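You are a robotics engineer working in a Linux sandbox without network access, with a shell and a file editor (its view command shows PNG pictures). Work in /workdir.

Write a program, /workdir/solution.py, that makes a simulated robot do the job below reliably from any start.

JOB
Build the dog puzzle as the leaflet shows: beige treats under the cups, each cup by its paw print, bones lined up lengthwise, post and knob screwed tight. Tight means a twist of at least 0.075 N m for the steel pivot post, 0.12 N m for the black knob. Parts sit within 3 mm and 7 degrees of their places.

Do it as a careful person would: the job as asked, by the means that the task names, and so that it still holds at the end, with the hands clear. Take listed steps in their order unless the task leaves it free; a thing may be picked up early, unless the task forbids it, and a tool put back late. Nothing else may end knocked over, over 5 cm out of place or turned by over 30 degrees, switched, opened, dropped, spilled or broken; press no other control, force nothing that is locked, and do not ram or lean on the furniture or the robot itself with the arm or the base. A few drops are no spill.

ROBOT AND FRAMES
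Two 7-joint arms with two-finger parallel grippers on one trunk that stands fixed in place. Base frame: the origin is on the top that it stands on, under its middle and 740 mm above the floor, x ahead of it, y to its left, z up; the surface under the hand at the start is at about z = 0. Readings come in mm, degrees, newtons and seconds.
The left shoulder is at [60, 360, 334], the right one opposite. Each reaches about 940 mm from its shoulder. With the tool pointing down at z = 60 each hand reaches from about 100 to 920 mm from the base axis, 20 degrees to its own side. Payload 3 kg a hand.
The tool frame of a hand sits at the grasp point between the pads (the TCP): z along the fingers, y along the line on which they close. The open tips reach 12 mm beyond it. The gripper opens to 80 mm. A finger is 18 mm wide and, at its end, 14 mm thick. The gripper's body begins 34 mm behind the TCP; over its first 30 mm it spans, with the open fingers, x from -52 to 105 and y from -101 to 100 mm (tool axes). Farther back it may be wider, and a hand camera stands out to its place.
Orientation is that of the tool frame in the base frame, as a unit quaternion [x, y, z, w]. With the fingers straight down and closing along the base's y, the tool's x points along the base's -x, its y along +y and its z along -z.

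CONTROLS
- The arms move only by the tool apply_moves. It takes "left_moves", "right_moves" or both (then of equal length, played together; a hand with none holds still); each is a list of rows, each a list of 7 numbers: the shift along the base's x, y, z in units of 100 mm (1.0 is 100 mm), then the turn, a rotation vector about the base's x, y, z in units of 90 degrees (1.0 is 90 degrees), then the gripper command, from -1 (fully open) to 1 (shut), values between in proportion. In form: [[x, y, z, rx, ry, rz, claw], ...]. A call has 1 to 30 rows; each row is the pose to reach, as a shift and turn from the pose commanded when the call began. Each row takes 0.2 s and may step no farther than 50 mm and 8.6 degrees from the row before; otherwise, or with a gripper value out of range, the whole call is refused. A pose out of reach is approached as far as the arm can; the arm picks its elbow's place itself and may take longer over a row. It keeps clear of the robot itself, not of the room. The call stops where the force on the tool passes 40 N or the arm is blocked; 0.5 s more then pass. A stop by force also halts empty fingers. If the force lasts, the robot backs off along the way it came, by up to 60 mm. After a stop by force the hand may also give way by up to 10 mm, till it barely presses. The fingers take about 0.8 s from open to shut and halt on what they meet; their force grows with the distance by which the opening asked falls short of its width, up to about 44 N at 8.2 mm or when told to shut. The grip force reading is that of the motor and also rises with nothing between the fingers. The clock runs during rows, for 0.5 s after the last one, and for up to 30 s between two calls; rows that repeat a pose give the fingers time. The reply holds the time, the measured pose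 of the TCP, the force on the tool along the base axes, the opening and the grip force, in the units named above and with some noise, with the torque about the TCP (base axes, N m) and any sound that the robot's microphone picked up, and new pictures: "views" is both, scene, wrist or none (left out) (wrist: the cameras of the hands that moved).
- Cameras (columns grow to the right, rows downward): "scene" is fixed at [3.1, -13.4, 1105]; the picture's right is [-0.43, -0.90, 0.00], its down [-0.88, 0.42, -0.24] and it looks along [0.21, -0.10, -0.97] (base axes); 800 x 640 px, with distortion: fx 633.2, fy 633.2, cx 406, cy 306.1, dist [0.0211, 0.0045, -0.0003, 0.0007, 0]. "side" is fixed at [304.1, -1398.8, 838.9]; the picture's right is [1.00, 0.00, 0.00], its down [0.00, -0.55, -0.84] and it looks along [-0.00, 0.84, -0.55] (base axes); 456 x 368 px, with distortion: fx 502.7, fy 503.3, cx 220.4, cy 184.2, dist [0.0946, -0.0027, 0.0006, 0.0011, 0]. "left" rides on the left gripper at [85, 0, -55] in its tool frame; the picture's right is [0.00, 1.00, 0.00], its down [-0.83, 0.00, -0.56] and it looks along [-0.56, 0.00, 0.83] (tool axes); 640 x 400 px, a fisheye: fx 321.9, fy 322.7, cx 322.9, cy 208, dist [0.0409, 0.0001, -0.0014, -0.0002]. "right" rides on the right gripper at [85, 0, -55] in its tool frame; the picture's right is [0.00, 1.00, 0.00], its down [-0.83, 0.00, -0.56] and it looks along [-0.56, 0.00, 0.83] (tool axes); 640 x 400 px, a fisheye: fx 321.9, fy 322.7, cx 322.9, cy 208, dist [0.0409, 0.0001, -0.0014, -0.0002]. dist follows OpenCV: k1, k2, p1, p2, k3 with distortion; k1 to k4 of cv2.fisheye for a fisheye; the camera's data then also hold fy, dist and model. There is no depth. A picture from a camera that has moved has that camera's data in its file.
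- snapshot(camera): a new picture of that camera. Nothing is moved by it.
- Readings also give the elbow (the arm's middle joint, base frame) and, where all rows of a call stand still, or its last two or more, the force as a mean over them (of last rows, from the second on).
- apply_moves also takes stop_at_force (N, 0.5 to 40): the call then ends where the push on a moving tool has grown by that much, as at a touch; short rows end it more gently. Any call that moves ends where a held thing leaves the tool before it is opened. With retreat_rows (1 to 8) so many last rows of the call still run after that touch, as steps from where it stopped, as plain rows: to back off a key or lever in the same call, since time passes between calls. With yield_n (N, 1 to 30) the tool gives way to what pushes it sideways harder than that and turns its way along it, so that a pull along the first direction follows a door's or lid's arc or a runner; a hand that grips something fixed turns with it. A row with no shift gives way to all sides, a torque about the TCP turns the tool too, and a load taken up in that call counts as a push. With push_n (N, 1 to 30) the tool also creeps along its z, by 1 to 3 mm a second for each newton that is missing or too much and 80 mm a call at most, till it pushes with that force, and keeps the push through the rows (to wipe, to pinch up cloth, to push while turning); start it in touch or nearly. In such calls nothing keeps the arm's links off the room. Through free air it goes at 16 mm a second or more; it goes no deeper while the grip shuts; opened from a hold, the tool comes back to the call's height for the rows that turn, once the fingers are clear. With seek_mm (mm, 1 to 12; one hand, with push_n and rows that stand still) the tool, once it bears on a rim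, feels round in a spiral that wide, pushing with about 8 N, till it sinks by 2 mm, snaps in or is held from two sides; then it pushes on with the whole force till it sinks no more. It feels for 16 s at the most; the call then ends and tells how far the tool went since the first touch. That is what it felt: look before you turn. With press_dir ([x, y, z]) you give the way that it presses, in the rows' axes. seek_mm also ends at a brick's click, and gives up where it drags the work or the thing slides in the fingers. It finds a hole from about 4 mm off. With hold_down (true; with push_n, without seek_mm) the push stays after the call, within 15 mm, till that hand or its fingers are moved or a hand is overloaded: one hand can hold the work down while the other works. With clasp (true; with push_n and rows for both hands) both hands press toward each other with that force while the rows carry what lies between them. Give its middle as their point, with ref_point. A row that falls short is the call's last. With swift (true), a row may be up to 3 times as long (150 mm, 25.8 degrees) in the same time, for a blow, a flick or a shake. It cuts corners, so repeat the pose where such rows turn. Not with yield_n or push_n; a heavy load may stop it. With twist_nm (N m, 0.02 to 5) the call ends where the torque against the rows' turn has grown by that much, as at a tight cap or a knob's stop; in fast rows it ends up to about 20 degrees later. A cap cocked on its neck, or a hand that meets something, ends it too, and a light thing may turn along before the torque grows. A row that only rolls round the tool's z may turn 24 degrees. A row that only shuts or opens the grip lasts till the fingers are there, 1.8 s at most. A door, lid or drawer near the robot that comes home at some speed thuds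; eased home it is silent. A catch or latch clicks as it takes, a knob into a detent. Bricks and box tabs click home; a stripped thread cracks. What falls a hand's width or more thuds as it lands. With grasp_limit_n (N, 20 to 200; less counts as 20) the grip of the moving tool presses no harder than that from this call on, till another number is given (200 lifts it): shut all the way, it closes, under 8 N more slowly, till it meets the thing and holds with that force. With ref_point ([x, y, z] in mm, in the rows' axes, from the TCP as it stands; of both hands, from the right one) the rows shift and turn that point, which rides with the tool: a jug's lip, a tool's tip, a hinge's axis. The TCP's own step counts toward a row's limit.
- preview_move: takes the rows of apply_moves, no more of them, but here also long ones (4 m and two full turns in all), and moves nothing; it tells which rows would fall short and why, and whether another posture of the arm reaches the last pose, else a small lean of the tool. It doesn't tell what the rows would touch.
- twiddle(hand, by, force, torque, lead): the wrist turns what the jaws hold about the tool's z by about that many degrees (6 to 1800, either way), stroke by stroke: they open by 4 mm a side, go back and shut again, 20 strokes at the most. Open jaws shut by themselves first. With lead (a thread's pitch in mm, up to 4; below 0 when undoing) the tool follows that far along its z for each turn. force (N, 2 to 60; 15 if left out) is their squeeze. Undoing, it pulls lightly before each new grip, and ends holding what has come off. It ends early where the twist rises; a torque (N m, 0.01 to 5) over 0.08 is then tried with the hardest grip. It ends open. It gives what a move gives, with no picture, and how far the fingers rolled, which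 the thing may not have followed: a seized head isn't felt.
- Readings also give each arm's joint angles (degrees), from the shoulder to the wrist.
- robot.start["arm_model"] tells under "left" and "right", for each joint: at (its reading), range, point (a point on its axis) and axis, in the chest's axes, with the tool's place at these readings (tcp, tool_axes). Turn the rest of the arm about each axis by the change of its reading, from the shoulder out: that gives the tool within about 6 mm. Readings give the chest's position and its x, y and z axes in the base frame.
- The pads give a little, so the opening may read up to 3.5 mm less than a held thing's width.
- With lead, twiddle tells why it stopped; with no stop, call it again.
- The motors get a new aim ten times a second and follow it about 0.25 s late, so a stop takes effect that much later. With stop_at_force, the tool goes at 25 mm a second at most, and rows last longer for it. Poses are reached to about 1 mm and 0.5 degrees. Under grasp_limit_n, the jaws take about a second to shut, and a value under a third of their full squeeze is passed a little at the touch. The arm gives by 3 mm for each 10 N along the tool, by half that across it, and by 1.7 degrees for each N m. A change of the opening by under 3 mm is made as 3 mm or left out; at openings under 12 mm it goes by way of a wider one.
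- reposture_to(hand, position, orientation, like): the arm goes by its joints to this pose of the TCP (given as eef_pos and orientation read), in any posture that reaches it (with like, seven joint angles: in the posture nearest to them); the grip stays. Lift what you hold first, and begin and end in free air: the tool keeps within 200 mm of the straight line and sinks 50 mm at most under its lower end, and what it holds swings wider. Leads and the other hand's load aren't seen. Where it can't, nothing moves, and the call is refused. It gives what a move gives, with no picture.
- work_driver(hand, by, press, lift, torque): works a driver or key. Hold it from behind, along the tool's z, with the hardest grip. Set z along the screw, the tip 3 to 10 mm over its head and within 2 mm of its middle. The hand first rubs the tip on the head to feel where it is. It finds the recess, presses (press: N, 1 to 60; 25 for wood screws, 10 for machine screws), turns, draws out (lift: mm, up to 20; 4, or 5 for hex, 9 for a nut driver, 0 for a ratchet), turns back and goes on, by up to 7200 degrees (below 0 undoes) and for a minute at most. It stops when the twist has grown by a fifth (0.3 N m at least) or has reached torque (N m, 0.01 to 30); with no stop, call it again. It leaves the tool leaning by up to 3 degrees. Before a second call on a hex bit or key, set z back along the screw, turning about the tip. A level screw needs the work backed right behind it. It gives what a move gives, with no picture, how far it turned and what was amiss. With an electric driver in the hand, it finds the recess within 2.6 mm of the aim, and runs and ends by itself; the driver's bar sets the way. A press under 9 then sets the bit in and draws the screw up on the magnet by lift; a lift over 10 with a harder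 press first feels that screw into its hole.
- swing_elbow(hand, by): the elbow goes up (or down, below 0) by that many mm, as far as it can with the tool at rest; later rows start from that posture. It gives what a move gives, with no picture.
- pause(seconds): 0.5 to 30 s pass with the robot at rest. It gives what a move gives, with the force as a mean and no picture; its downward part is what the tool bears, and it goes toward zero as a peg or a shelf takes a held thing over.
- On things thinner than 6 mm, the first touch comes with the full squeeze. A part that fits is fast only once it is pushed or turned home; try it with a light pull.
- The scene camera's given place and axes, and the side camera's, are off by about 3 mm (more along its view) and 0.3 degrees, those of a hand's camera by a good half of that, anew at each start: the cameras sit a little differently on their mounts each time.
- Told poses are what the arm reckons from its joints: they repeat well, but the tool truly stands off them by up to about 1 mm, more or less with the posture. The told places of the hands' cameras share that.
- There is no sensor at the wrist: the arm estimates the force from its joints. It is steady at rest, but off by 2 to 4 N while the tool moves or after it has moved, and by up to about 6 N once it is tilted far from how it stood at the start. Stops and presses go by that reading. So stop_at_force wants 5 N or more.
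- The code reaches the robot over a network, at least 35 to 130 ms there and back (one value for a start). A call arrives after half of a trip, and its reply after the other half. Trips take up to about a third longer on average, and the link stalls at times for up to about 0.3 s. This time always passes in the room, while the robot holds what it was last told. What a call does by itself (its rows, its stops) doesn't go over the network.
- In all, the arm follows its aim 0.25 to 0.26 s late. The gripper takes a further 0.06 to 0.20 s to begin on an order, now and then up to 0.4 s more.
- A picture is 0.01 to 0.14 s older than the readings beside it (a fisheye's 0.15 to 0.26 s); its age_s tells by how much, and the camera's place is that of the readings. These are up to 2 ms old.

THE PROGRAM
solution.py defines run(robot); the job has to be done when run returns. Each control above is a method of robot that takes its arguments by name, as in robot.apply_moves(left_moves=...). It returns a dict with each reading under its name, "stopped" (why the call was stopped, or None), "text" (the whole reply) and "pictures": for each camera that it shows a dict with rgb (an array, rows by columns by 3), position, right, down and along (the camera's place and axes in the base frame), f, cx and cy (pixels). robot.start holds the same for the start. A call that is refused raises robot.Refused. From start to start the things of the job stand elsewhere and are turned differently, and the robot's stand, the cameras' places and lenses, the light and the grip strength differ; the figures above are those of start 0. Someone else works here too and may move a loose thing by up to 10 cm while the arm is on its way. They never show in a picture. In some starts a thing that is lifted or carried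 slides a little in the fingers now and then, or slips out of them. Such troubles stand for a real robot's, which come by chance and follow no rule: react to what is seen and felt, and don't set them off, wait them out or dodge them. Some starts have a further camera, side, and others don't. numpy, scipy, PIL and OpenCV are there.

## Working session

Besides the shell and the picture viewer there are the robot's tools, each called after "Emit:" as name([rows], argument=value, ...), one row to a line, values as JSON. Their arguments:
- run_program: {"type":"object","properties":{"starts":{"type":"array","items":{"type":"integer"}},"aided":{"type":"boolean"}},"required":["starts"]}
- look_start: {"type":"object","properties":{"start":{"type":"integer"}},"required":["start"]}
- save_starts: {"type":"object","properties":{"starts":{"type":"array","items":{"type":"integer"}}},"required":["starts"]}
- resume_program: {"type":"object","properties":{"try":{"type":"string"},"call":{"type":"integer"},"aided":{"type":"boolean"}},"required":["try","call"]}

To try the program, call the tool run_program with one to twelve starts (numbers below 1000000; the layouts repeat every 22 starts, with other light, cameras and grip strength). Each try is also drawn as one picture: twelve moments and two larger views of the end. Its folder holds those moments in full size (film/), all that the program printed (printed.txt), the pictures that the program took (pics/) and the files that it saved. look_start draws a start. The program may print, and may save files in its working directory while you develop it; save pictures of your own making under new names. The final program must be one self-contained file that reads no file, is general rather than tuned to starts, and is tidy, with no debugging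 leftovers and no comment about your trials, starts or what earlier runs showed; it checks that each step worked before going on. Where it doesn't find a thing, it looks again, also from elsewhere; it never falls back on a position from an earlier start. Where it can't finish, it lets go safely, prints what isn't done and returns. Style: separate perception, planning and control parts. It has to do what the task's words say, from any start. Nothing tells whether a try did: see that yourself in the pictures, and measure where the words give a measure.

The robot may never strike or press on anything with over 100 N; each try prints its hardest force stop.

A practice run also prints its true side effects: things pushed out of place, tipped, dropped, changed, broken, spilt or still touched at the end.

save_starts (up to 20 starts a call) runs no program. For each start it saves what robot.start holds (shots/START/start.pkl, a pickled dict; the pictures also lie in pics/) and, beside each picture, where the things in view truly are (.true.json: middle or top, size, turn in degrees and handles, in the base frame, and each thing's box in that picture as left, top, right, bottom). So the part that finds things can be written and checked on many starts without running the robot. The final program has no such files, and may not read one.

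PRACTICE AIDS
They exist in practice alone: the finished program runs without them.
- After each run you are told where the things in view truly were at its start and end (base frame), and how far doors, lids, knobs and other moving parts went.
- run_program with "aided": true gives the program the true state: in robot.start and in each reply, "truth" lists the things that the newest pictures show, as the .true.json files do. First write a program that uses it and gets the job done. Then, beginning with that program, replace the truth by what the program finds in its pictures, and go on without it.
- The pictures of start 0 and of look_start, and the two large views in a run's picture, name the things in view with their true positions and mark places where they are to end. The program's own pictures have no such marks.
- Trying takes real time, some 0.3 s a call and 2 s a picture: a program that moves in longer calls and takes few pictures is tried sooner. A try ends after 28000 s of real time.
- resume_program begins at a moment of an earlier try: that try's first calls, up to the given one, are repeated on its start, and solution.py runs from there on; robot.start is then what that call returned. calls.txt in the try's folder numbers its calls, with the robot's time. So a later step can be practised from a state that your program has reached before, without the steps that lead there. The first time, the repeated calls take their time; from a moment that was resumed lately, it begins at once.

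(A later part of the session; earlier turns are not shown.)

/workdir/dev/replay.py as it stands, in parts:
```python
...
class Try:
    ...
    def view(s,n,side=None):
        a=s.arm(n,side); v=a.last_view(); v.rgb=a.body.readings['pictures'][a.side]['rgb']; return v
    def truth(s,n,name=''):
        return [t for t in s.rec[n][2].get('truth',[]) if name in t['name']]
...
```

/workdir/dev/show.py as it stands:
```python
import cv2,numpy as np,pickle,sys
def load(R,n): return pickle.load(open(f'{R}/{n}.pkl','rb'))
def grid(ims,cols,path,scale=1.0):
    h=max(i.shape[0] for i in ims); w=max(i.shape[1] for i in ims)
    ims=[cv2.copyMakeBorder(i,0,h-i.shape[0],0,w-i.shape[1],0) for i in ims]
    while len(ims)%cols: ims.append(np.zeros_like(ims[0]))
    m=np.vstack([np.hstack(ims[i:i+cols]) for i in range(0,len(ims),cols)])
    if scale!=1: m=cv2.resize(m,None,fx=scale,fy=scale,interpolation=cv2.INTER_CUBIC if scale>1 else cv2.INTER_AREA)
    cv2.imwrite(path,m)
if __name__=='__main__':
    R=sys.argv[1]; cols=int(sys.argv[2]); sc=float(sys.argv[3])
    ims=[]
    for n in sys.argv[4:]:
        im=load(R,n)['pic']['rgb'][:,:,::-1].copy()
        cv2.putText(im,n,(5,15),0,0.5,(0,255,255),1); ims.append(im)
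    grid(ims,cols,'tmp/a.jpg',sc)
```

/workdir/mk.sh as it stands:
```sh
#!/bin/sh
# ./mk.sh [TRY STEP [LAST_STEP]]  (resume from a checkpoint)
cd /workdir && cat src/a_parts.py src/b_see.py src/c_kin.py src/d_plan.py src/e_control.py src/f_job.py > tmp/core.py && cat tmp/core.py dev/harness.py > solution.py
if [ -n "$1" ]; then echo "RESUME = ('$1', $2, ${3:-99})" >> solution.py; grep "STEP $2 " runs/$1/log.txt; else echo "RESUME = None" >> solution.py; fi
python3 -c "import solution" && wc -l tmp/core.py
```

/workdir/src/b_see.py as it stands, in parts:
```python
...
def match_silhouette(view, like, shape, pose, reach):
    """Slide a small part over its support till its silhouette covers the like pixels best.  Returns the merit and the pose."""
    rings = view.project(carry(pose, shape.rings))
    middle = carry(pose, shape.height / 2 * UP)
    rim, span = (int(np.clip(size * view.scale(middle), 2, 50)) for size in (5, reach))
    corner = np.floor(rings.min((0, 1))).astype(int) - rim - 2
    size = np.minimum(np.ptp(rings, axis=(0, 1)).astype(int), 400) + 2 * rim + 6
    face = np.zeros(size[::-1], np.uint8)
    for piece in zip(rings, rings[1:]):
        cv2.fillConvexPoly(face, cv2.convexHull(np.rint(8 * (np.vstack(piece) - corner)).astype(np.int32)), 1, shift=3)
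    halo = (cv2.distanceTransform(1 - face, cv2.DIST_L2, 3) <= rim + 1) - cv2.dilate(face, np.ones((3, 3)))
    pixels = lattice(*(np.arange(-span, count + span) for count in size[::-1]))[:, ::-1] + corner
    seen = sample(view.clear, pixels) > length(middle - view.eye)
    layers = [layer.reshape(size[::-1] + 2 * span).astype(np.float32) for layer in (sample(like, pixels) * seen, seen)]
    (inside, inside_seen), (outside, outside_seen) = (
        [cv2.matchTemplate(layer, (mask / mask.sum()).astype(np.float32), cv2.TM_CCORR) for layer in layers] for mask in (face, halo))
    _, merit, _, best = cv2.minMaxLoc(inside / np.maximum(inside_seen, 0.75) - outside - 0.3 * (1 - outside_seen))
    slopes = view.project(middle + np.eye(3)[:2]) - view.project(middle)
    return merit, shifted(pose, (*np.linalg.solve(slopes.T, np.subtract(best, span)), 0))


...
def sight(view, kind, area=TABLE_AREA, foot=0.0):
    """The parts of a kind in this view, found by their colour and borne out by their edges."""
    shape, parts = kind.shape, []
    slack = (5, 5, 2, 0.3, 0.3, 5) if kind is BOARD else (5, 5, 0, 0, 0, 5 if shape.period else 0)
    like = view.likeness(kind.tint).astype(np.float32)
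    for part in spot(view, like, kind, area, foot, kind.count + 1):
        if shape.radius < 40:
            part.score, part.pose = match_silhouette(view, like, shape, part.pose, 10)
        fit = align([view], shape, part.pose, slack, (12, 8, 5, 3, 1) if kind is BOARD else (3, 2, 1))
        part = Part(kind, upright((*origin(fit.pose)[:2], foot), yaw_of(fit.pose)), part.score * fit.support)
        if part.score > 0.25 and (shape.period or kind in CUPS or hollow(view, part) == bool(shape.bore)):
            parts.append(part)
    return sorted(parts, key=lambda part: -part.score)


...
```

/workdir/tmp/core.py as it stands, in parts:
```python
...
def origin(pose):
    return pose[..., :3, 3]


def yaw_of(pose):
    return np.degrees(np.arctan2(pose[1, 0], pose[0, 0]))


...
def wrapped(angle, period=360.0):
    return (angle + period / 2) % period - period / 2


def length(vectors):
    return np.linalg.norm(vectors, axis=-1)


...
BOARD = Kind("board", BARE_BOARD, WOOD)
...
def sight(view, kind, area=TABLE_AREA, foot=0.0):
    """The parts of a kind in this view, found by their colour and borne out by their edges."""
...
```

```bash
cd /workdir && cat src/f_job.py
```

```text
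# =============================================================================
# The job
# =============================================================================

POST_SHAFT = Turned([(6, 28.3), *POST.shape.profile[3:]])       # what shows of it above its block
TREAT_TOP = Turned(TREAT.profile[-2:])                          # what shows of it in its seat
LOWEST_OVER_POST = POST_TOP - 41        # for the finger tips, before the palm comes near the post
SURVEY_PLACES = np.array([[(400, 230, 420), (400, -230, 420)], [(530, 310, 400), (530, -300, 400)]], float)
ATTEMPTS = 6


@dataclass
class Seat:
    """A place in the puzzle.  Its heights are those of the part's foot over the table."""
    kind: Kind
    base: Kind          # the board, or the bone with the pocket
    spot: tuple         # in the base's axes
    entry: float        # where the part could first touch something
    release: float      # where it is let go
    rest: float         # where it comes to lie
    torque: float = 0.0

    def pose(self, z, base_pose):
        top = self.base.shape.height
        return upright(carry(base_pose, (*self.spot, top)) + (z - base_pose[2, 3] - top) * UP, yaw_of(base_pose))


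def leaflet_steps(cups):
    """The seats in the leaflet's order."""
    def over_post(kind, rest):
        return Seat(kind, BOARD, (0, 0), POST_TOP, max(rest, LOWEST_OVER_POST - kind.tip_height), rest)

    def pockets(bone, top):
        return [Seat(BROWN, bone, pocket, top, top + 1.5 - BROWN.tip_height, top - 16) for pocket in POCKETS]

    return [*(Seat(BEIGE, BOARD, well, BOARD_TOP, BOARD_TOP + 1.5 - BEIGE.tip_height, 14.5) for well in WELLS),
            *(Seat(cup, BOARD, well, BOARD_TOP, 23, 23) for well, cup in zip(WELLS, cups)),
            Seat(POST, BOARD, (0, 0), BOARD_TOP, 21.8, 18.1, torque=0.14),
            over_post(SPACER, 30.5),
            over_post(ORANGE, 45), *pockets(ORANGE, 65),
            over_post(TEAL, 66), *pockets(TEAL, 86),
            over_post(WHITE, 87.5),
            over_post(COLLAR, 102),
            Seat(KNOB, BOARD, (0, 0), POST_TOP, 125.5, 119, torque=0.2)]


@dataclass
class Load:
    """A part in a hand, with its pose in the tool's axes and the place where it can be put aside."""
    kind: Kind
    arm: Arm
    grip: Grip
    hold: np.ndarray
    aside: Station

    @property
    def skin(self):
        return carry(self.hold, self.kind.shape.skin)

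    def tool_for(self, pose):
        """The tool's pose that brings the part to this pose, with the hand headed as it is now."""
        turn = heading(self.arm.aim) - heading(pose @ inverse(self.hold))
        return pose @ upright((0, 0, 0), 180 * np.round(turn / 180) if self.kind.shape.period else turn) @ inverse(self.hold)


class Builder:
    """Finds the parts and fits them, one after the other."""

    def __init__(self, robot):
        self.body = Body(robot)
        self.arms = self.body.arms
        self.world = self.planner = self.cups = self.load = self.setback = None
        self.searches = 0

    # --- Looking over the table ----------------------------------------------

    def look_from(self, places, pitch=-34):
        """Both hands' views from these places high over the table, where the cameras point straight down."""
        stopped = self.body.play({arm: arm.way([tool_pose(place, 0, pitch)]) for arm, place in zip(self.arms, places)}, True)
        if stopped:
            raise Setback(f"the arms were stopped: {stopped}")
        return [arm.last_view() for arm in self.arms]

    def survey(self, attempt):
        """Find the board, its paw prints and the loose parts."""
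        self.body.play({arm: arm.way([shifted(arm.aim, (-20, 0, max(0, 420 - arm.aim[2, 3])))]) for arm in self.arms})
        aside = lifted(circle(40 * bool(attempt), ATTEMPTS), 0)[attempt]
        views = [view for places in SURVEY_PLACES for view in self.look_from(places + aside)]
        boards = [part for view in views for part in sight(view, BOARD)]
        if not boards:
            raise Setback("the board isn't in sight")
        board = max(boards, key=lambda part: part.score).pose
        self.world = World(board, *find_surroundings(views, board))
        self.planner = Planner(self.world, self.arms)
        for arm in self.arms:
            arm.swing([arm.parked_posture], PARKED[arm.side])
        close_views = []
        for k, arm in enumerate(self.arms):
            close_views += self.calibrate_camera(arm)
            for view in views[k::2]:
                view.remount(arm.mount)
        self.cups = read_paws(close_views, self.world.board.pose)
        for view in views:
            self.world.observe(view)

    def calibrate_camera(self, arm):
        """Look at the board with the wrist at three turns; that tells how the camera truly sits."""
        shoulder = arm.kinematics.shoulder[:2]
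        outward = origin(self.world.board.pose)[:2] - shoulder
        place = shoulder + unit(outward) * np.clip(length(outward), 350, 700)
        bearing = np.degrees(np.arctan2(outward[1], outward[0])) + (45 if arm.side == "right" else -45)
        views = []
        for turn in (-110, 0, 110):
            self.travel(arm, tool_pose((*place, 230), bearing + turn))
            views.append(arm.look())
        fit = calibrate(views, self.world.board.pose)
        note("calib", arm.side, views[0].mount, fit.support, origin(fit.pose), yaw_of(fit.pose))
        if fit.support < 0.6:
            raise Setback("the board isn't where it seemed to be")
        arm.mount = views[0].mount
        self.world.move(self.world.board, fit.pose)
        return views

    def past_load(self, view):
        return view.without([carry(self.load.arm.pose, self.load.skin)] if self.load else [])

    def look_at(self, spot, height):
        """A view of a spot on the table in a list, which is empty if no arm can get over it."""
        for arm, stance in self.planner.lookouts(spot, height):
            self.travel(arm, stance.tool, stance.posture)
            return [self.past_load(arm.look())]
        return []

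    def locate(self, view, base):
        """Measure the board, or a bone on it, in a close view."""
        others = [part.skin for part in self.world.parts() if part is not base and part.skin[:, 2].max() > base.skin[:, 2].max()]
        view, shape = view.without(others), PRINTED_BOARD if base.kind is BOARD else base.kind.shape
        for turn in (0, -6, 6, -14, 14):
            fit = align([view], shape, base.pose @ upright((0, 0, 0), turn), (3, 3, 1, 0.2, 0.2, 1.5), (5, 3, 2, 1, 1))
            note("base", base.kind.name, origin(fit.pose) - origin(base.pose), yaw_of(fit.pose) - yaw_of(base.pose), fit.support, fit.shown)
            if fit.support > 0.5:
                self.world.move(base, fit.pose)
                return fit.pose
        raise Displaced(f"the {base.kind.name} isn't where it was")

    def find_board(self):
        """Look for the board from high above."""
        board = self.world.board
        for view in self.look_at(origin(board.pose)[:2], 320):
            for seen in sight(view, BOARD)[:1]:
                turn = 180 * np.round((yaw_of(board.pose) - yaw_of(seen.pose)) / 180)
                self.world.move(board, seen.pose @ upright((0, 0, 0), turn))
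                self.locate(view, board)
            self.world.observe(view, around(board.pose, 350))

    def find(self, kind):
        """The loose parts of a kind.  If none is known, the table is searched, from where the hand is outward."""
        if not self.world.best(kind):
            hand = min((arm.pose for arm in self.arms), key=lambda pose: pose[2, 3])
            spots = lattice((170, 400, 600), self.world.board.pose[1, 3] + np.arange(-500, 501, 250))
            self.searches += 1
            spots = spots + circle(50, 3)[self.searches % 3]
            for spot in [origin(hand)[:2], *sorted(spots, key=lambda spot: length(spot - origin(hand)[:2]))]:
                for view in self.look_at(spot, 240):
                    self.world.observe(view, around(frame((*spot, 0)), 300))
                note("search", kind.name, spot, [origin(p.pose) for p in self.world.best(kind)])
                if self.world.best(kind):
                    break
            else:
                raise Setback(f"no {kind.name} is in sight")
        return self.world.best(kind)

    # --- Getting about -------------------------------------------------------

    def travel(self, arm, goal, posture=None, ignoring=()):
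        """Bring a hand to a pose, with the other arm parked.  Where the robot declines a way, a wider one is tried."""
        for other in self.arms:
            if other is not arm and not other.parked and goal is not PARKED[arm.side]:
                self.park(other)
        posture = arm.kinematics.solve(goal[None])[0] if posture is None else posture
        load = self.load.skin if self.load and self.load.arm is arm else None
        for detour in (0, 50, 110, 200):
            route = plan_route(arm, arm.joints, posture, self.planner.obstacles(*ignoring), arm.width, load, detour)
            if route is None:
                break
            with contextlib.suppress(Declined):
                return arm.swing(route, goal)
        raise Setback(f"the {arm.side} arm has no clear way")

    def hover(self, arm, stance):
        """Bring a hand over its stance.  A stance that it can't get to isn't planned again."""
        try:
            self.travel(arm, raised(stance.tool, HOVER), stance.posture)
        except Setback as setback:
            self.planner.failed += [(arm, stance.tool)] * (not isinstance(setback, Dropped))
            raise

    def descend(self, arm, goal, via, look=False):
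        """Bring a hovering hand down to a pose, where nothing should be in the way."""
        if arm.feel(via, goal, step=5, force=9, look=look):
            self.planner.failed.append((arm, goal))
            raise Setback(f"the {arm.side} hand was held up on its way down")

    def park(self, arm):
        self.travel(arm, PARKED[arm.side], arm.parked_posture)

    # --- Taking a part -------------------------------------------------------

    def approach(self, target):
        """Bring a hand over the next part to take, till a close look finds it where it was expected."""
        for _ in range(10):
            errand = self.planner.errand(self.find(target.kind), target)
            expected, arm, pick = errand.part, errand.transfer.arm, errand.transfer.pick
            note("plan", expected.kind.name, origin(expected.pose), arm.side, errand.transfer.cost, heading(pick.tool), errand.transfer.grip, pick.posture, heading(errand.transfer.place.tool), "direct" if errand.station is target else origin(errand.station.pose))
            self.hover(arm, pick)
            arm.opening = Station(expected.kind, expected.pose).opening(errand.transfer.grip)
            view = arm.look()
            part = self.world.look_for(view, expected)
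            if part is None:
                continue
            grasp = self.regrasp(pick.tool, expected.pose, part)
            note("seen", origin(part.pose), part.score, apart(part.pose, expected.pose), part is expected)
            if apart(grasp, pick.tool) > 10 or self.planner.obstacles(part).room([grasp], arm.opening, station=part)[0] < 2:
                continue
            if arm.can_reach(grasp):
                errand.part, pick.tool = part, grasp
                return errand, view
            self.planner.failed.append((arm, grasp))
        raise Setback(f"the {target.kind.name} doesn't stay put")

    @staticmethod
    def regrasp(grasp, old_pose, part):
        """The same grasp on the part where it is now."""
        turn = wrapped(yaw_of(part.pose) - yaw_of(old_pose), 180) if part.kind.shape.period else 0
        return upright(origin(part.pose), turn) @ shifted(grasp, -origin(old_pose))

    def take(self, errand, view):
        """Grip the part under the hand and lift it."""
        part, arm, grip, grasp = errand.part, errand.transfer.arm, errand.transfer.grip, errand.transfer.pick.tool
        kind, shape = part.kind, POST_SHAFT if part.kind is POST else part.kind.shape
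        self.descend(arm, grasp, raised(grasp, kind.shape.height - kind.tip_height + 20), look=True)
        close = arm.last_view().without([other.skin for other in self.world.parts() if apart(other.pose, part.pose) > 15])
        pose = align([view, close], shape, part.pose, (3, 3, 0.7, 0, 0, 3 if shape.period else 0)).pose
        last = check_fit([close], shape, pose)
        note("bottom", origin(pose), last.support, last.shown, carry(inverse(arm.pose), origin(pose)))
        if last.support < 0.35 and last.shown > 0.3:
            raise Setback(f"the {kind.name} isn't between the fingers")
        hold = self.centred(kind, inverse(arm.pose) @ pose)
        arm.set_fingers(0, kind.grip_force)
        note("grip", arm.width, arm.reading("finger_force"))
        if abs(arm.width - grip.width + 1.5) > 3.5:
            raise Setback(f"the fingers missed the {kind.name}")
        self.world.take(part)
        self.load = Load(kind, arm, grip.closed, hold, errand.station if errand.staging else Station(kind, part.pose, 5.0))
        arm.go(raised(arm.aim, 30), step=10)
        arm.go(raised(arm.aim, HOVER - 30), step=25)

    @staticmethod
    def centred(kind, hold):
        """Where a part ends up between the pads once they have closed on it, with its x square to them."""
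        axis = unit(hold[:3, 2] * (1, 0, 1))
        middle = carry(hold, (kind.tip_height + 12) * UP) * (1, 0, 1)
        centred = frame(middle - (kind.tip_height + 12) * axis)
        centred[:3, :3] = np.stack([np.cross((0, 1, 0), axis), (0, 1, 0), axis], 1)
        return centred

    # --- Setting a part down -------------------------------------------------

    def bring(self, station, stance=None):
        """Carry the load over a station and see how it is held now.  Returns the view from there."""
        load = self.load
        arm, kind = load.arm, load.kind
        self.hover(arm, stance or self.planner.stance([arm], station, load.grip, load.skin)[1])
        view = arm.look()
        if arm.width < load.grip.width - 6:
            raise Dropped(f"the {kind.name} is no longer between the fingers")
        fit = measure_held(view, kind.shape, arm.pose, load.hold)
        change = inverse(arm.pose @ load.hold) @ fit.pose
        note("held", origin(change), motion(np.eye(4), change)[1], fit.support, fit.shown, arm.width)
        if fit.support > 0.4:
            load.hold = inverse(arm.pose) @ fit.pose
        return self.past_load(view)

    def reach_for(self, pose):
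        """The tool's pose that brings the load to this pose, if the hand can get there from where it hovers."""
        arm, kind, tool = self.load.arm, self.load.kind, self.load.tool_for(pose)
        if length(motion(arm.aim, tool)[1]) > 8 + 10 * bool(kind.shape.period):
            raise Setback(f"the {kind.name} hangs askew")
        if not arm.can_reach(tool):
            self.planner.failed.append((arm, tool))
            raise Setback(f"the place for the {kind.name} is out of reach from here")
        return tool

    def lower(self, bottom, depth, by_touch):
        """Lower the hand to a pose.  Over the last part of that way, the depth, its load may be caught; it then feels for the way in."""
        arm = self.load.arm
        self.descend(arm, raised(bottom, depth + 7), raised(bottom, depth + 20))
        for _ in range(4):
            touched = arm.feel(raised(arm.aim, bottom[2, 3] - arm.pose[2, 3] - 3 * by_touch))
            left = arm.pose[2, 3] - bottom[2, 3]
            note("lower", touched, left, origin(arm.pose) - origin(bottom), arm.reading("wrist_force"))
            if left < np.clip(depth / 2, 3.5, 8) or not depth:
                return
            arm.seek(4, 8)
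            note("seek", origin(arm.pose) - origin(bottom))
        raise Setback(f"the {self.load.kind.name} doesn't go in")

    def let_go(self, arm):
        """Open the fingers, lift the hand clear and look."""
        self.load = None
        arm.set_fingers(arm.width + 11)
        arm.go(raised(arm.aim, 30), step=12)
        return arm.go(raised(arm.aim, HOVER - 30), step=25, look=True)

    def put_aside(self):
        """Stand the load on the table, or the post in its block."""
        load = self.load
        arm, pose = load.arm, load.aside.pose
        self.bring(load.aside)
        if load.kind is POST:
            self.lower(load.tool_for(pose), BLOCK.shape.height - POST_IN_BLOCK, True)
        else:
            self.lower(shifted(arm.aim, origin(pose) - origin(arm.aim @ load.hold)), 0, True)
        part = Part(load.kind, pose)
        self.world.put_back(part)
        self.world.look_for(self.let_go(arm), part)

    def rake(self, errand):
        """Put the cup in the hand over a treat, and slide both out into the open."""
        arm, expected = self.load.arm, errand.quarry
        self.world.forget(expected)
        try:
            view = self.bring(errand.station, errand.transfer.place)
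        finally:
            self.world.put_back(expected)
        treat = self.world.look_for(view, expected)
        if treat is None or apart(treat.pose, expected.pose) > 6:
            return
        path = [shifted(pose, origin(treat.pose) - origin(expected.pose)) for pose in errand.path]
        first, above, *tools = np.array(path) @ inverse(path[0]) @ self.reach_for(path[0])
        note("rake", origin(treat.pose), treat.score, origin(first), origin(tools[-1]), tilt_of(path[0]))
        if not all(arm.can_reach(tool) for tool in tools):
            self.planner.failed.append((arm, first))
            raise Setback(f"the cup can't get over the {treat.kind.name} from here")
        self.descend(arm, above, first)
        arm.feel(tools[0])
        if arm.pose[2, 3] - tools[0][2, 3] > 5:
            raise Setback(f"the cup doesn't go over the {treat.kind.name}")
        arm.feel(*tools[1:], step=4, force=12)
        end = origin(arm.pose @ self.load.hold)
        treat.pose = upright((end - 8 * unit(end - origin(path[-2]))) * (1, 1, 0))
        self.world.look_for(self.past_load(arm.go(raised(arm.aim, HOVER), step=15, look=True)), treat)

    def screw(self, arm, seat):
        """Screw the part that stands started in its thread down tight, with an upright hand.  Returns that hand's arm."""
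        kind, board = seat.kind, self.world.board
        station, grip = Station(kind, seat.pose(seat.release, board.pose)), Grip(kind.grip_width, 0)
        if not self.load or abs(pitch_of(arm.aim)) > 4 or screwing_cost(arm.joints) > 12:
            if self.load:
                self.let_go(arm)
            arm, stance = self.planner.stance(self.arms, station, grip, extra=lambda stance: screwing_cost(stance.posture))
            self.hover(arm, stance)
            arm.opening = station.opening(grip)
            self.locate(arm.look(), board)
            tool = tool_pose((*origin(board.pose)[:2], stance.tool[2, 3]), heading(stance.tool))
            self.descend(arm, tool, raised(tool, kind.shape.height - kind.tip_height + 20))
        else:
            self.load = None
            arm.set_fingers(kind.grip_width + 8)
            arm.go(tool_pose((*origin(board.pose)[:2], arm.aim[2, 3]), heading(arm.aim)), step=5)
        stops = 0
        for _ in range(10):
            stops = stops + 1 if arm.twiddle(720, seat.torque) else 0
            note("twiddle", stops > 0, self.body.readings.get("fingers rolled"), self.body.readings["stopped"], origin(arm.pose), heading(arm.pose), arm.joints)
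            if stops == 2:
                return arm
        raise Setback(f"the {kind.name} doesn't come tight")

    def seated(self, seat, part, view):
        """Whether a view shows a part in its seat."""
        base, shape = self.world.built(seat.base), {TREAT: TREAT_TOP, POST.shape: POST_SHAFT}.get(seat.kind.shape, seat.kind.shape)
        pose = seat.pose(seat.rest, self.locate(view, base))
        fit = align([view], shape, pose, (2, 2, 2, 0, 0, 4 if shape.period else 0))
        note("rest", seat.kind.name, origin(fit.pose) - origin(pose), yaw_of(fit.pose) - yaw_of(pose), fit.support, fit.shown)
        if fit.support < 0.3 or apart(fit.pose, pose) > 4:
            return False
        self.world.move(part, fit.pose)
        return True

    # --- The leaflet's steps -------------------------------------------------

    def target(self, seat):
        return Station(seat.kind, seat.pose(seat.release, self.world.built(seat.base).pose), 4.0)

    def fetch(self, seat):
        """Get a part for a seat into a hand that can bring it there."""
        for _ in range(6):
            if self.load:
                self.put_aside()
            errand, view = self.approach(self.target(seat))
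            self.take(errand, view)
            if errand.quarry:
                self.rake(errand)
            elif not errand.staging:
                return
        raise Setback(f"the {seat.kind.name} can't be brought to its place")

    def put_in(self, seat, regrip):
        """Bring a part into its seat.  Returns the arm, which still holds it."""
        kind = seat.kind
        if regrip or not self.load or self.load.kind is not kind:
            self.fetch(seat)
        base_pose = self.locate(self.bring(self.target(seat)), self.world.built(seat.base))
        bottom = self.reach_for(seat.pose(seat.release, base_pose))
        by_touch = seat.release <= seat.rest or seat.torque > 0
        if not by_touch:        # the finger tips must stop short of what is under them, however deep the part hangs
            bottom[2, 3] = seat.release + kind.tip_height + tip_drop(pitch_of(bottom))
        self.lower(bottom, seat.entry - seat.release, by_touch)
        return self.load.arm

    def recover(self, setback):
        """After a setback, lift the working hand clear and see how things lie now."""
        for arm in self.arms:
            if self.world and not arm.parked:
                if not self.load:
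                    arm.set_fingers(min(max(arm.width + 10, arm.opening), FULL_OPENING))
                rises = np.linspace(np.clip(200 - arm.aim[2, 3], 0, 120), 0, 7)
                rise = next((rise for rise in rises if arm.leeway_at(raised(arm.aim, rise)) > 2), 0)
                self.body.play({arm: arm.way([raised(arm.aim, rise)], 20)})
                self.world.observe(self.past_load(arm.look()), around(arm.pose, 250))
        if isinstance(setback, Displaced):
            self.find_board()

    @contextlib.contextmanager
    def watching(self):
        """Report a setback, and note whether it has cost the load."""
        try:
            yield
        except Setback as setback:
            print(setback)
            self.setback = setback
            if isinstance(setback, Dropped):
                self.load = None

    def persist(self, step):
        """Do a step, which is told the number of the attempt, and try it again after a setback."""
        for attempt in range(ATTEMPTS):
            with self.watching():
                return step(attempt)
            with self.watching():
                self.recover(self.setback)
        raise Setback("too many setbacks")

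    def confirm(self, seat, part, view):
        """Whether a part lies in its seat.  If the view from the hand leaves a doubt, it is looked at from above."""
        with contextlib.suppress(Displaced):
            if self.seated(seat, part, view):
                return True
        return self.persist(lambda attempt: any(
            self.seated(seat, part, view) for view in self.look_at(origin(part.pose)[:2], seat.rest + 170)))

    def fit(self, seat):
        """Do one step of the leaflet."""
        arm = self.persist(lambda attempt: self.put_in(seat, attempt % 3 == 2))
        part = Part(seat.kind, seat.pose(seat.rest, self.world.built(seat.base).pose))
        self.world.fitted.append(part)
        if seat.torque:
            arm = self.persist(lambda attempt: self.screw(arm, seat))
        if not self.confirm(seat, part, self.let_go(arm)):
            print(f"the {seat.kind.name} can't be made out in its seat")

    def withdraw(self):
        """Put down what is held and bring both hands clear."""
        with contextlib.suppress(Setback):
            self.persist(lambda attempt: self.load and self.put_aside())
        for arm in sorted(self.arms, key=lambda arm: arm.parked):
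            with contextlib.suppress(Setback):
                self.persist(lambda attempt: self.world and self.park(arm))

    def build(self):
        seats = leaflet_steps(CUPS)
        try:
            self.persist(self.survey)
            seats = leaflet_steps(self.cups)
            while seats:
                self.fit(seats[0])
                seats.pop(0)
        except Setback:
            print("Not done:", ", ".join(seat.kind.name for seat in seats))
        self.withdraw()


def run(robot):
    Builder(robot).build()
```

```bash
cd /workdir && cat dev/replay.py; ls dev runs | head -300 | tr '\n' ' '; cat dev/bias.py; cat dev/acc.py; cat dev/sum.py
```

```text
"""Offline access to a try: rec(R)[n] = (name, kwargs, reply) of call n; view(R,n,side) builds a View."""
import sys,glob,pickle,os,re; sys.path.insert(0,'/workdir/dev'); sys.path.insert(0,'/workdir')
import numpy as np, cv2
src=open('/workdir/tmp/core.py').read()
def note(*a): print(*[np.round(v,2) if isinstance(v,(np.ndarray,float)) else v for v in a])
exec(src)
from show import grid
np.set_printoptions(precision=2,suppress=True,linewidth=190)
class Try:
    def __init__(s,R):
        s.R=glob.glob(f'/workdir/runs/{R}*')[0]; s.rec=pickle.load(open(s.R+'/rec.pkl','rb')); s.log=open(s.R+'/log.txt').read().split('\n')
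        s.files={}; cnt={}
        fs={c:sorted(glob.glob(f'{s.R}/pics/*_{c}.png'),key=lambda f:int(os.path.basename(f).split('_')[0])) for c in('left','right','scene','side')}
        for n,(name,kw,rep) in enumerate(s.rec):
            if isinstance(rep,dict):
                for c in rep.get('pictures',{}):
                    k=cnt.get(c,0); cnt[c]=k+1
                    if k<len(fs[c]): s.files[n,c]=fs[c][k]
        s.mount={}; s.cast={}
        for l in s.log:
            m=re.search(r'calib (\w+) \[([^\]]*)\]',l)
            if m: s.mount[m[1]]=np.array(m[2].split(),float)
    def reply(s,n):
        rep=dict(s.rec[n][2]); rep['pictures']={c:dict(p,rgb=cv2.imread(s.files[n,c])[:,:,::-1].copy()) for c,p in rep.get('pictures',{}).items()}
        return rep
    def robot(s):
        class Rb: start=s.rec[0][2]; Refused=KeyError
        return Rb
    def body(s,n):
        b=Body(s.robot()); b.readings=s.reply(n)
        for a in b.arms: a.aim=a.pose; a.mount=s.mount.get(a.side,NO_MOUNT_ERROR)
        return b
    def arm(s,n,side=None):
        b=s.body(n); side=side or [c for c in b.readings['pictures'] if c in('left','right')][0]
        a=b.arms[side=='right']
        if side not in s.cast:
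            k=min(k for k,c in s.files if c==side and k>0); a0=s.body(k).arms[side=='right']; s.cast[side]=a0.last_view().cast
        a.cast=s.cast[side]; return a
    def view(s,n,side=None):
        a=s.arm(n,side); v=a.last_view(); v.rgb=a.body.readings['pictures'][a.side]['rgb']; return v
    def truth(s,n,name=''):
        return [t for t in s.rec[n][2].get('truth',[]) if name in t['name']]
    def calls(s,pat): return [int(l.split()[0][1:]) for l in s.log if re.search(pat,l) and l.startswith('#')]
def crop(v,pts,size=400,m=12,marks=None,mask=False):
    uv=v.project(pts); uv=np.clip(uv,0,(639,399))
    lo=np.maximum(uv.min(0).astype(int)-m,0); hi=uv.max(0).astype(int)+m
    S=size/max(hi-lo); rgb=v.rgb.astype(np.float32)
    if mask: rgb=rgb*(0.6+0.4*(v.clear==FAR)[...,None])
    im=cv2.resize(rgb[lo[1]:hi[1],lo[0]:hi[0],::-1],None,fx=S,fy=S,interpolation=cv2.INTER_CUBIC)
    im=np.clip(im*min(3,235/np.percentile(im,99.5)),0,255).astype(np.uint8)
    for k,mk in enumerate(marks or []):
        for p in (v.project(mk)-lo+.5)*S-.5: cv2.circle(im,(int(round(p[0])),int(round(p[1]))),1,[(255,0,255),(0,255,0),(255,255,0)][k],-1)
    return im
def edges_of(v,shape,pose): return carry(pose,v.visible_edges(shape,pose)[0][:,:3])
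def full(v,mask=True): return (v.rgb[:,:,::-1]*((0.55+0.45*(v.clear==FAR)[...,None]) if mask else 1)).astype(np.uint8)
dev: acc.py base.py bias.py calls.py cam.py e1.py e10.py e11.py e12.py e13.py e2.py e3.py e4.py e5.py e6.py e7.py e8.py e9.py harness.py meas.py replay.py show.py sum.py t_plan.py t_see.py  runs: 003_start0 004_start0 005_start0 006_start0 007_start0 008_start1 008_start10 008_start11 008_start2 008_start3 008_start5 008_start7 008_start8 009_start22 009_start24 009_start26 009_start28 009_start30 009_start31 009_start32 009_start33 009_start34 009_start38 009_start40 009_start43 010_start4 011_start10 012_start10 013_start44 013_start45 013_start46 013_start47 013_start48 013_start49 013_start50 013_start51 013_start52 013_start53 013_start54 014_start0 015_start10 016_start10 017_start10 018_start10 019_start10 020_start9 021_start10 022_start4 023_start2 023_start3 023_start4 023_start5 024_start12 024_start19 024_start26 024_start9 025_start9 026_start9 027_start9 028_start9 029_start12 029_start19 029_start4 029_start9 030_start111 030_start116 030_start117 030_start121 030_start123 030_start124 030_start125 030_start126 030_start127 030_start128 030_start130 030_start131 import sys; sys.path.insert(0,'dev')
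from replay import *
rows=[]
for R in sys.argv[1:]:
  for d in sorted(glob.glob(f'runs/{R}*')):
    T=Try(os.path.basename(d))
    for l in T.log:
        m=re.match(r'#(\d+) t\d+ rest (beige|brown|\w+ cup)',l)
        if not m: continue
        n=int(m[1]); a=T.arm(n); rel=T.rec[n-2][2]; p=np.array(rel[a.side+'_eef_pos']); h=heading(a.pose); tr=T.rec[n][2]['truth']
        nm=m[2].split()[0]; c=min((t for t in tr if nm in t['name'] and t['centre'][2]>18),key=lambda t:length(np.array(t['centre'])-p))
        if nm=='brown':
            b=[t for t in tr if ('orange' if p[2]<90 else 'teal') in t['name']][0]; S=POCKETS
        else: b=[t for t in tr if 'board' in t['name']][0]; S=WELLS
        P=carry(upright(b['centre'],b['yaw']),lifted(S,0)); w=P[length(P[:,:2]-p[:2]).argmin()]
        hold=[x for x in T.log if re.match(r'#(\d+) t\d+ held',x) and int(x.split()[0][1:])<n][-1]
        R_=upright((0,0,0),-h)[:2,:2]; e=R_@(np.array(c['centre'])-w)[:2]; t=R_@(p-w)[:2]; inward=unit(R_@(np.array(b['centre'])-w)[:2])
        rows.append((nm[:2] if 'cup' not in m[2] else 'cu',pitch_of(a.pose),*e,*t,e@inward))
for k in ('be','br','cu'):
    A=np.array([r[1:] for r in rows if r[0]==k]); print(k,len(A),'mean',A.mean(0),'sd',A.std(0)); 
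    if k!='cu': print(A[np.argsort(A[:,0])].T.round(1))
"""True offsets of fitted parts at the end of aided tries."""
import sys,glob; sys.path.insert(0,'dev')
from replay import *
for R in sys.argv[1:]:
  for d in sorted(glob.glob(f'/workdir/runs/{R}*')):
    rec=pickle.load(open(d+'/rec.pkl','rb')); last={}
    fr=[r['truth'] for _,_,r in rec if isinstance(r,dict) and r.get('truth')]
    if not fr: continue
    out={}
    for tr in fr:
        g=lambda n:[t for t in tr if n in t['name']]
        P=lambda t:upright(t['centre'],t['yaw'])
        for t in tr:
            c=np.array(t['centre']); n=t['name']
            if c[2]<18 or not g('board'): continue
            B=P(g('board')[0]); l=carry(inverse(B),c)[:2]
            if 'beige' in n and c[2]<35 or 'cup' in n and 40<c[2]<60:
                k=length(WELLS-l).argmin()
                if length(WELLS[k]-l)<12: out[n[:3] if 'beige' in n else 'cup',k]=(length(WELLS[k]-l),c[2],t.get('tilt',0))
            elif 'brown' in n and 50<c[2]<85:
                bn='orange' if c[2]<67 else 'teal'
                if g(bn) and length(carry(inverse(B),g(bn)[0]['centre'])[:2])<8:
                    l2=carry(inverse(P(g(bn)[0])),c)[:2]; k=length(POCKETS-l2).argmin()
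                    if length(POCKETS[k]-l2)<10: out['bro',bn[0]+str(int(l[0]>0))]=(length(POCKETS[k]-l2),c[2],t.get('tilt',0))
            elif 'bone' in n and length(l)<8 and c[2]<100: out['bon',n[0]]=(length(l),c[2],wrapped(t['yaw']-yaw_of(B),180))
    print(os.path.basename(d),' | '.join(k0+' '+' '.join(f'{v[0]:.1f}'+(f'/{v[2]:.0f}' if abs(v[2])>1.5 else '') for k,v in sorted(out.items(),key=str) if k[0]==k0) for k0 in('bei','cup','bro','bon')))
"""Short summary of tries: odd lines of the log only."""
import sys,glob,re,os
for R in sys.argv[1:]:
  for d in sorted(glob.glob(f'/workdir/runs/{R}*')):
    if not os.path.exists(d+'/log.txt'): print('==',d,'no log'); continue
    L=open(d+'/log.txt').read().split('\n'); print('==',os.path.basename(d)); step=''; out=[]
    for l in L:
        w=l.split(); num=lambda t:[float(x) for x in re.findall(r'-?\d+\.\d+',t)]
        if len(w)<3 or not l.startswith('#'): continue
        k=w[2]; v=num(l); odd=False
        if k=='STEP': step=l.split('STEP')[1]; continue
        if k=='calib': odd=len(v)>6 and v[6]<.9
        elif k=='plan': odd=v[3]>40 or 'direct' not in l; l=re.sub(r'Grip\(width=[^,]*, ','(',l).replace('offset','o').replace('pitch','p').replace('side','s').replace('skew','k')
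        elif k=='seen': odd=v[3]<.4 or v[4]>5 or 'True' in l
        elif k=='bottom': odd=v[3]<.55
        elif k=='held': odd=max(map(abs,v[:3]))>2.2 or max(map(abs,v[3:6]))>2 or v[6]<.35
        elif k=='base': odd=max(map(abs,v[:3]))>2.4 or abs(v[3])>1.2 or v[4]<.7
        elif k=='lower': odd=abs(v[0])>2.5
        elif k=='rest': odd=max(map(abs,v[:2]))>2.8 or abs(v[2])>3.9 or abs(v[3])>2 or v[4]<.42
        elif k=='post': odd=v[3]>2.5 or v[-1]<.55
        elif k=='grip': odd=False
        elif k=='twiddle': odd=w[3]=='True' and not (v[0]<15 or 325<v[0]<365 or 650<v[0]<700); l=' '.join(w[:5])+' '+str(v[1:4])
        elif k in('no','SWING','END','REFUSED'): odd=False
        else: odd=True
        if odd: out.append(f'{step[:12]:12}|'+l[:130])
    print('\n'.join(out[:int(os.environ.get('N',30))]+(['...']+out[-2:] if len(out)>int(os.environ.get('N',30)) else [])))
```

```bash
cd /workdir && cat > dev/t_board.py <<'EOF'
import sys,time; sys.path.insert(0,'dev')
from replay import *
for R in sys.argv[1:]:
  for d in sorted(glob.glob(f'runs/{R}*')):
    T=Try(os.path.basename(d))
    keys=sorted(k for k in T.files if k[0] in (2,3) and k[1] in('left','right'))
    tr=[t for n in range(0,5) for t in T.truth(n,'board')] if isinstance(T.rec[1][2],dict) and T.rec[1][0]!='skipped' else []
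    if not tr or not keys: continue
    t=tr[-1]; out=[]; t0=time.time()
    for n,c in keys:
        T.mount={}
        v=T.view(n,c); ps=sight(v,BOARD)
        out.append('      none      ' if not ps else f"{length(origin(ps[0].pose)[:2]-t['centre'][:2]):5.1f} {wrapped(yaw_of(ps[0].pose)-t['yaw'],180):4.1f} {ps[0].score:.2f}")
    print(os.path.basename(d).ljust(13),' | '.join(out),f'{time.time()-t0:.1f}s')
EOF
python3 dev/t_board.py 013 029 030
```

```text
013_start44     4.4  0.1 0.73 |   2.7  0.3 0.87 |  21.4  0.6 0.40 |   3.0  0.4 0.79 1.6s
013_start45    14.9 -0.3 0.50 |   2.1 -0.4 0.86 |       none       |   2.1 -0.3 0.81 1.4s
013_start46    17.2 -0.2 0.50 |   1.7 -0.5 0.90 |  20.2 -0.1 0.37 |   1.8 -0.4 0.85 1.3s
013_start47         none       |       none       |       none       |   1.2  0.4 0.66 1.5s
013_start48     1.3 -0.0 0.94 |  13.2 -0.1 0.49 |   1.7 -0.1 0.86 |  15.8 -0.8 0.32 2.0s
013_start49     2.7  0.5 0.72 |   1.6  0.5 0.77 |  15.4  1.7 0.36 |   1.5  0.5 0.75 1.3s
013_start50     8.6 -0.2 0.40 |  14.0 -0.1 0.26 |  13.8  0.1 0.46 |       none       1.6s
013_start51     4.2 -0.2 0.85 |   3.5 -0.3 0.95 |   4.0 -0.2 0.74 |   2.8 -0.2 0.85 1.7s
013_start52    15.1  0.5 0.45 |   2.4  0.2 0.82 |       none       |   3.2  0.2 0.77 1.8s
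013_start53     1.3 -0.2 0.94 |   8.2  0.0 0.72 |   1.6 -0.3 0.79 |       none       1.9s
013_start54     3.5  0.3 0.68 |   1.1  0.1 0.85 |   3.5  0.2 0.78 |   1.4  0.2 0.79 1.9s
029_start12     3.2  0.3 0.93 |   5.6  0.2 0.72 |   3.5  0.2 0.87 |       none       1.6s
029_start19     4.1  0.5 0.72 |   1.1  0.7 0.91 |  20.6  1.0 0.41 |   1.6  0.8 0.86 1.3s
029_start4      2.8  0.4 0.79 |  13.2  0.1 0.45 |   3.3  0.4 0.72 |       none       1.9s
029_start9      1.3 -0.2 0.91 |   6.5 -0.3 0.67 |   1.4 -0.2 0.84 |  54.6 -0.3 0.26 2.3s
030_start111    1.6 -0.4 0.74 |   1.3 -0.4 0.92 |       none       |   1.3 -0.4 0.83 1.8s
030_start116   26.8 -0.2 0.32 |   5.0 -0.2 0.89 |  25.4 -0.3 0.33 |   5.4 -0.2 0.83 1.6s
030_start117    3.8 -0.4 0.83 |   2.4 -0.5 0.93 |   3.9 -0.4 0.76 |   1.7 -0.3 0.85 1.9s
030_start121    3.9  0.3 0.77 |   2.1  0.4 0.86 |  19.0  0.9 0.42 |   2.2  0.4 0.81 1.8s
030_start123    3.2 -0.6 0.77 |   2.5 -0.4 0.94 |  18.2 -0.0 0.45 |   2.4 -0.3 0.93 1.9s
030_start124   15.6  0.2 0.49 |   3.4 -0.1 0.91 |  18.8  0.3 0.39 |   3.8 -0.1 0.87 1.8s
030_start125    2.6 -0.3 0.74 |   4.8 -0.2 0.82 |  15.6  0.1 0.41 |   5.3 -0.3 0.80 2.0s
030_start126   33.1  0.0 0.28 |   1.5  0.2 0.89 |  20.8  0.2 0.38 |   1.5  0.3 0.75 1.6s
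030_start127    3.9  0.1 0.77 |   0.5  0.3 0.90 |   5.1  0.0 0.69 |   1.1  0.3 0.77 1.8s
030_start128    1.4 -0.2 0.84 |       none       |   1.5 -0.2 0.69 |       none       2.2s
030_start130    1.7 -0.5 0.81 |   3.7 -0.2 0.87 |   1.1 -0.5 0.69 |   2.0 -0.2 0.77 2.0s
030_start131   32.3  0.2 0.30 |  14.7  0.2 0.30 |  20.5  0.6 0.45 |       none       1.8s
```

```bash
cd /workdir && cp -r src tmp/src_v6 && python3 - <<'EOF'
import re
p='src/b_see.py'; s=open(p).read()
old="""        if shape.radius < 40:
            part.score, part.pose = match_silhouette(view, like, shape, part.pose, 10)
"""
new="""        for reach in (45, 15) if kind is BOARD else (10,) if shape.radius < 40 else ():
            part.score, part.pose = match_silhouette(view, like, shape, part.pose, reach)
"""
assert old in s; s=s.replace(old,new)
s=s.replace('"""Slide a small part over its support','"""Slide a convex part over its support')
open(p,'w').write(s)
EOF
./mk.sh && python3 dev/t_board.py 013 029 030
```

```text
1969 tmp/core.py
013_start44     4.2  0.1 0.86 |   2.7  0.3 0.88 |   4.3  0.1 0.73 |   3.0  0.4 0.86 2.0s
013_start45     1.7 -0.4 0.87 |   2.1 -0.4 0.86 |   2.7 -0.5 0.58 |   2.1 -0.3 0.89 1.8s
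013_start46     2.7 -0.5 0.85 |   1.7 -0.5 0.89 |   1.4 -0.5 0.76 |   1.8 -0.4 0.88 1.8s
013_start47         none       |   2.0  0.4 0.68 |   7.3 -3.6 0.31 |   1.2  0.4 0.70 1.6s
013_start48     1.3 -0.0 0.93 |   3.2  0.2 0.80 |   1.8 -0.1 0.90 |   1.8  0.2 0.81 2.1s
013_start49     2.3  0.5 0.84 |   1.6  0.5 0.81 |   0.8  0.6 0.81 |   1.5  0.5 0.91 1.6s
013_start50     0.7 -0.4 0.68 |   0.2 -0.2 0.84 |   2.6 -0.4 0.62 |   0.7 -0.0 0.84 1.9s
013_start51     4.1 -0.2 0.85 |   3.5 -0.3 0.96 |   3.4 -0.2 0.79 |   2.8 -0.2 0.90 2.0s
013_start52     2.1  0.3 0.72 |   2.4  0.2 0.82 |       none       |   3.2  0.2 0.83 1.7s
013_start53     1.3 -0.2 0.96 |   8.0  0.0 0.85 |   1.6 -0.3 0.91 |   7.2  0.0 0.59 2.3s
013_start54     3.4  0.3 0.84 |   1.1  0.1 0.87 |   3.4  0.2 0.85 |   1.3  0.2 0.87 1.6s
029_start12     3.2  0.3 0.93 |   5.5  0.2 0.89 |   3.5  0.2 0.91 |       none       2.1s
029_start19     3.8  0.5 0.86 |   1.1  0.7 0.92 |   5.9  0.4 0.78 |   1.6  0.8 0.91 2.0s
029_start4      2.8  0.4 0.84 |   1.9  0.4 0.84 |   3.3  0.4 0.92 |  18.6  0.4 0.31 2.1s
029_start9      1.3 -0.2 0.92 |   6.2 -0.3 0.78 |   1.4 -0.2 0.89 |   7.1 -0.3 0.79 2.7s
030_start111    1.4 -0.4 0.87 |   1.3 -0.4 0.91 |   1.0 -0.4 0.58 |   1.4 -0.4 0.87 1.9s
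030_start116    1.7 -0.4 0.77 |   5.0 -0.2 0.89 |   3.0 -0.3 0.72 |   5.4 -0.2 0.86 1.9s
030_start117    3.9 -0.4 0.88 |   2.4 -0.5 0.95 |   4.2 -0.4 0.79 |   1.7 -0.3 0.89 2.1s
030_start121    3.7  0.3 0.84 |   2.1  0.4 0.87 |   3.5  0.2 0.74 |   2.2  0.4 0.85 1.8s
030_start123    3.0 -0.6 0.87 |   2.5 -0.4 0.93 |   3.2 -0.6 0.78 |   2.4 -0.3 0.90 2.0s
030_start124    3.4 -0.1 0.91 |   3.4 -0.1 0.91 |   2.6 -0.1 0.77 |   3.8 -0.1 0.86 1.5s
030_start125    2.4 -0.3 0.84 |   4.8 -0.2 0.82 |   3.3 -0.5 0.80 |   5.3 -0.3 0.79 1.5s
030_start126    1.3  0.1 0.86 |   1.5  0.2 0.90 |   1.9  0.1 0.76 |   1.5  0.3 0.85 1.9s
030_start127    3.8  0.1 0.82 |   0.5  0.3 0.92 |   4.3  0.1 0.73 |   1.0  0.3 0.85 1.7s
030_start128    1.4 -0.2 0.90 |   5.6  0.0 0.90 |   1.4 -0.2 0.90 |   4.4 -0.0 0.86 2.0s
030_start130    1.7 -0.5 0.87 |   3.7 -0.2 0.90 |   1.1 -0.5 0.85 |   2.0 -0.2 0.88 1.6s
030_start131    4.1  0.2 0.88 |   1.3  0.2 0.92 |   6.2  0.2 0.78 |   0.9  0.2 0.91 1.5s
```

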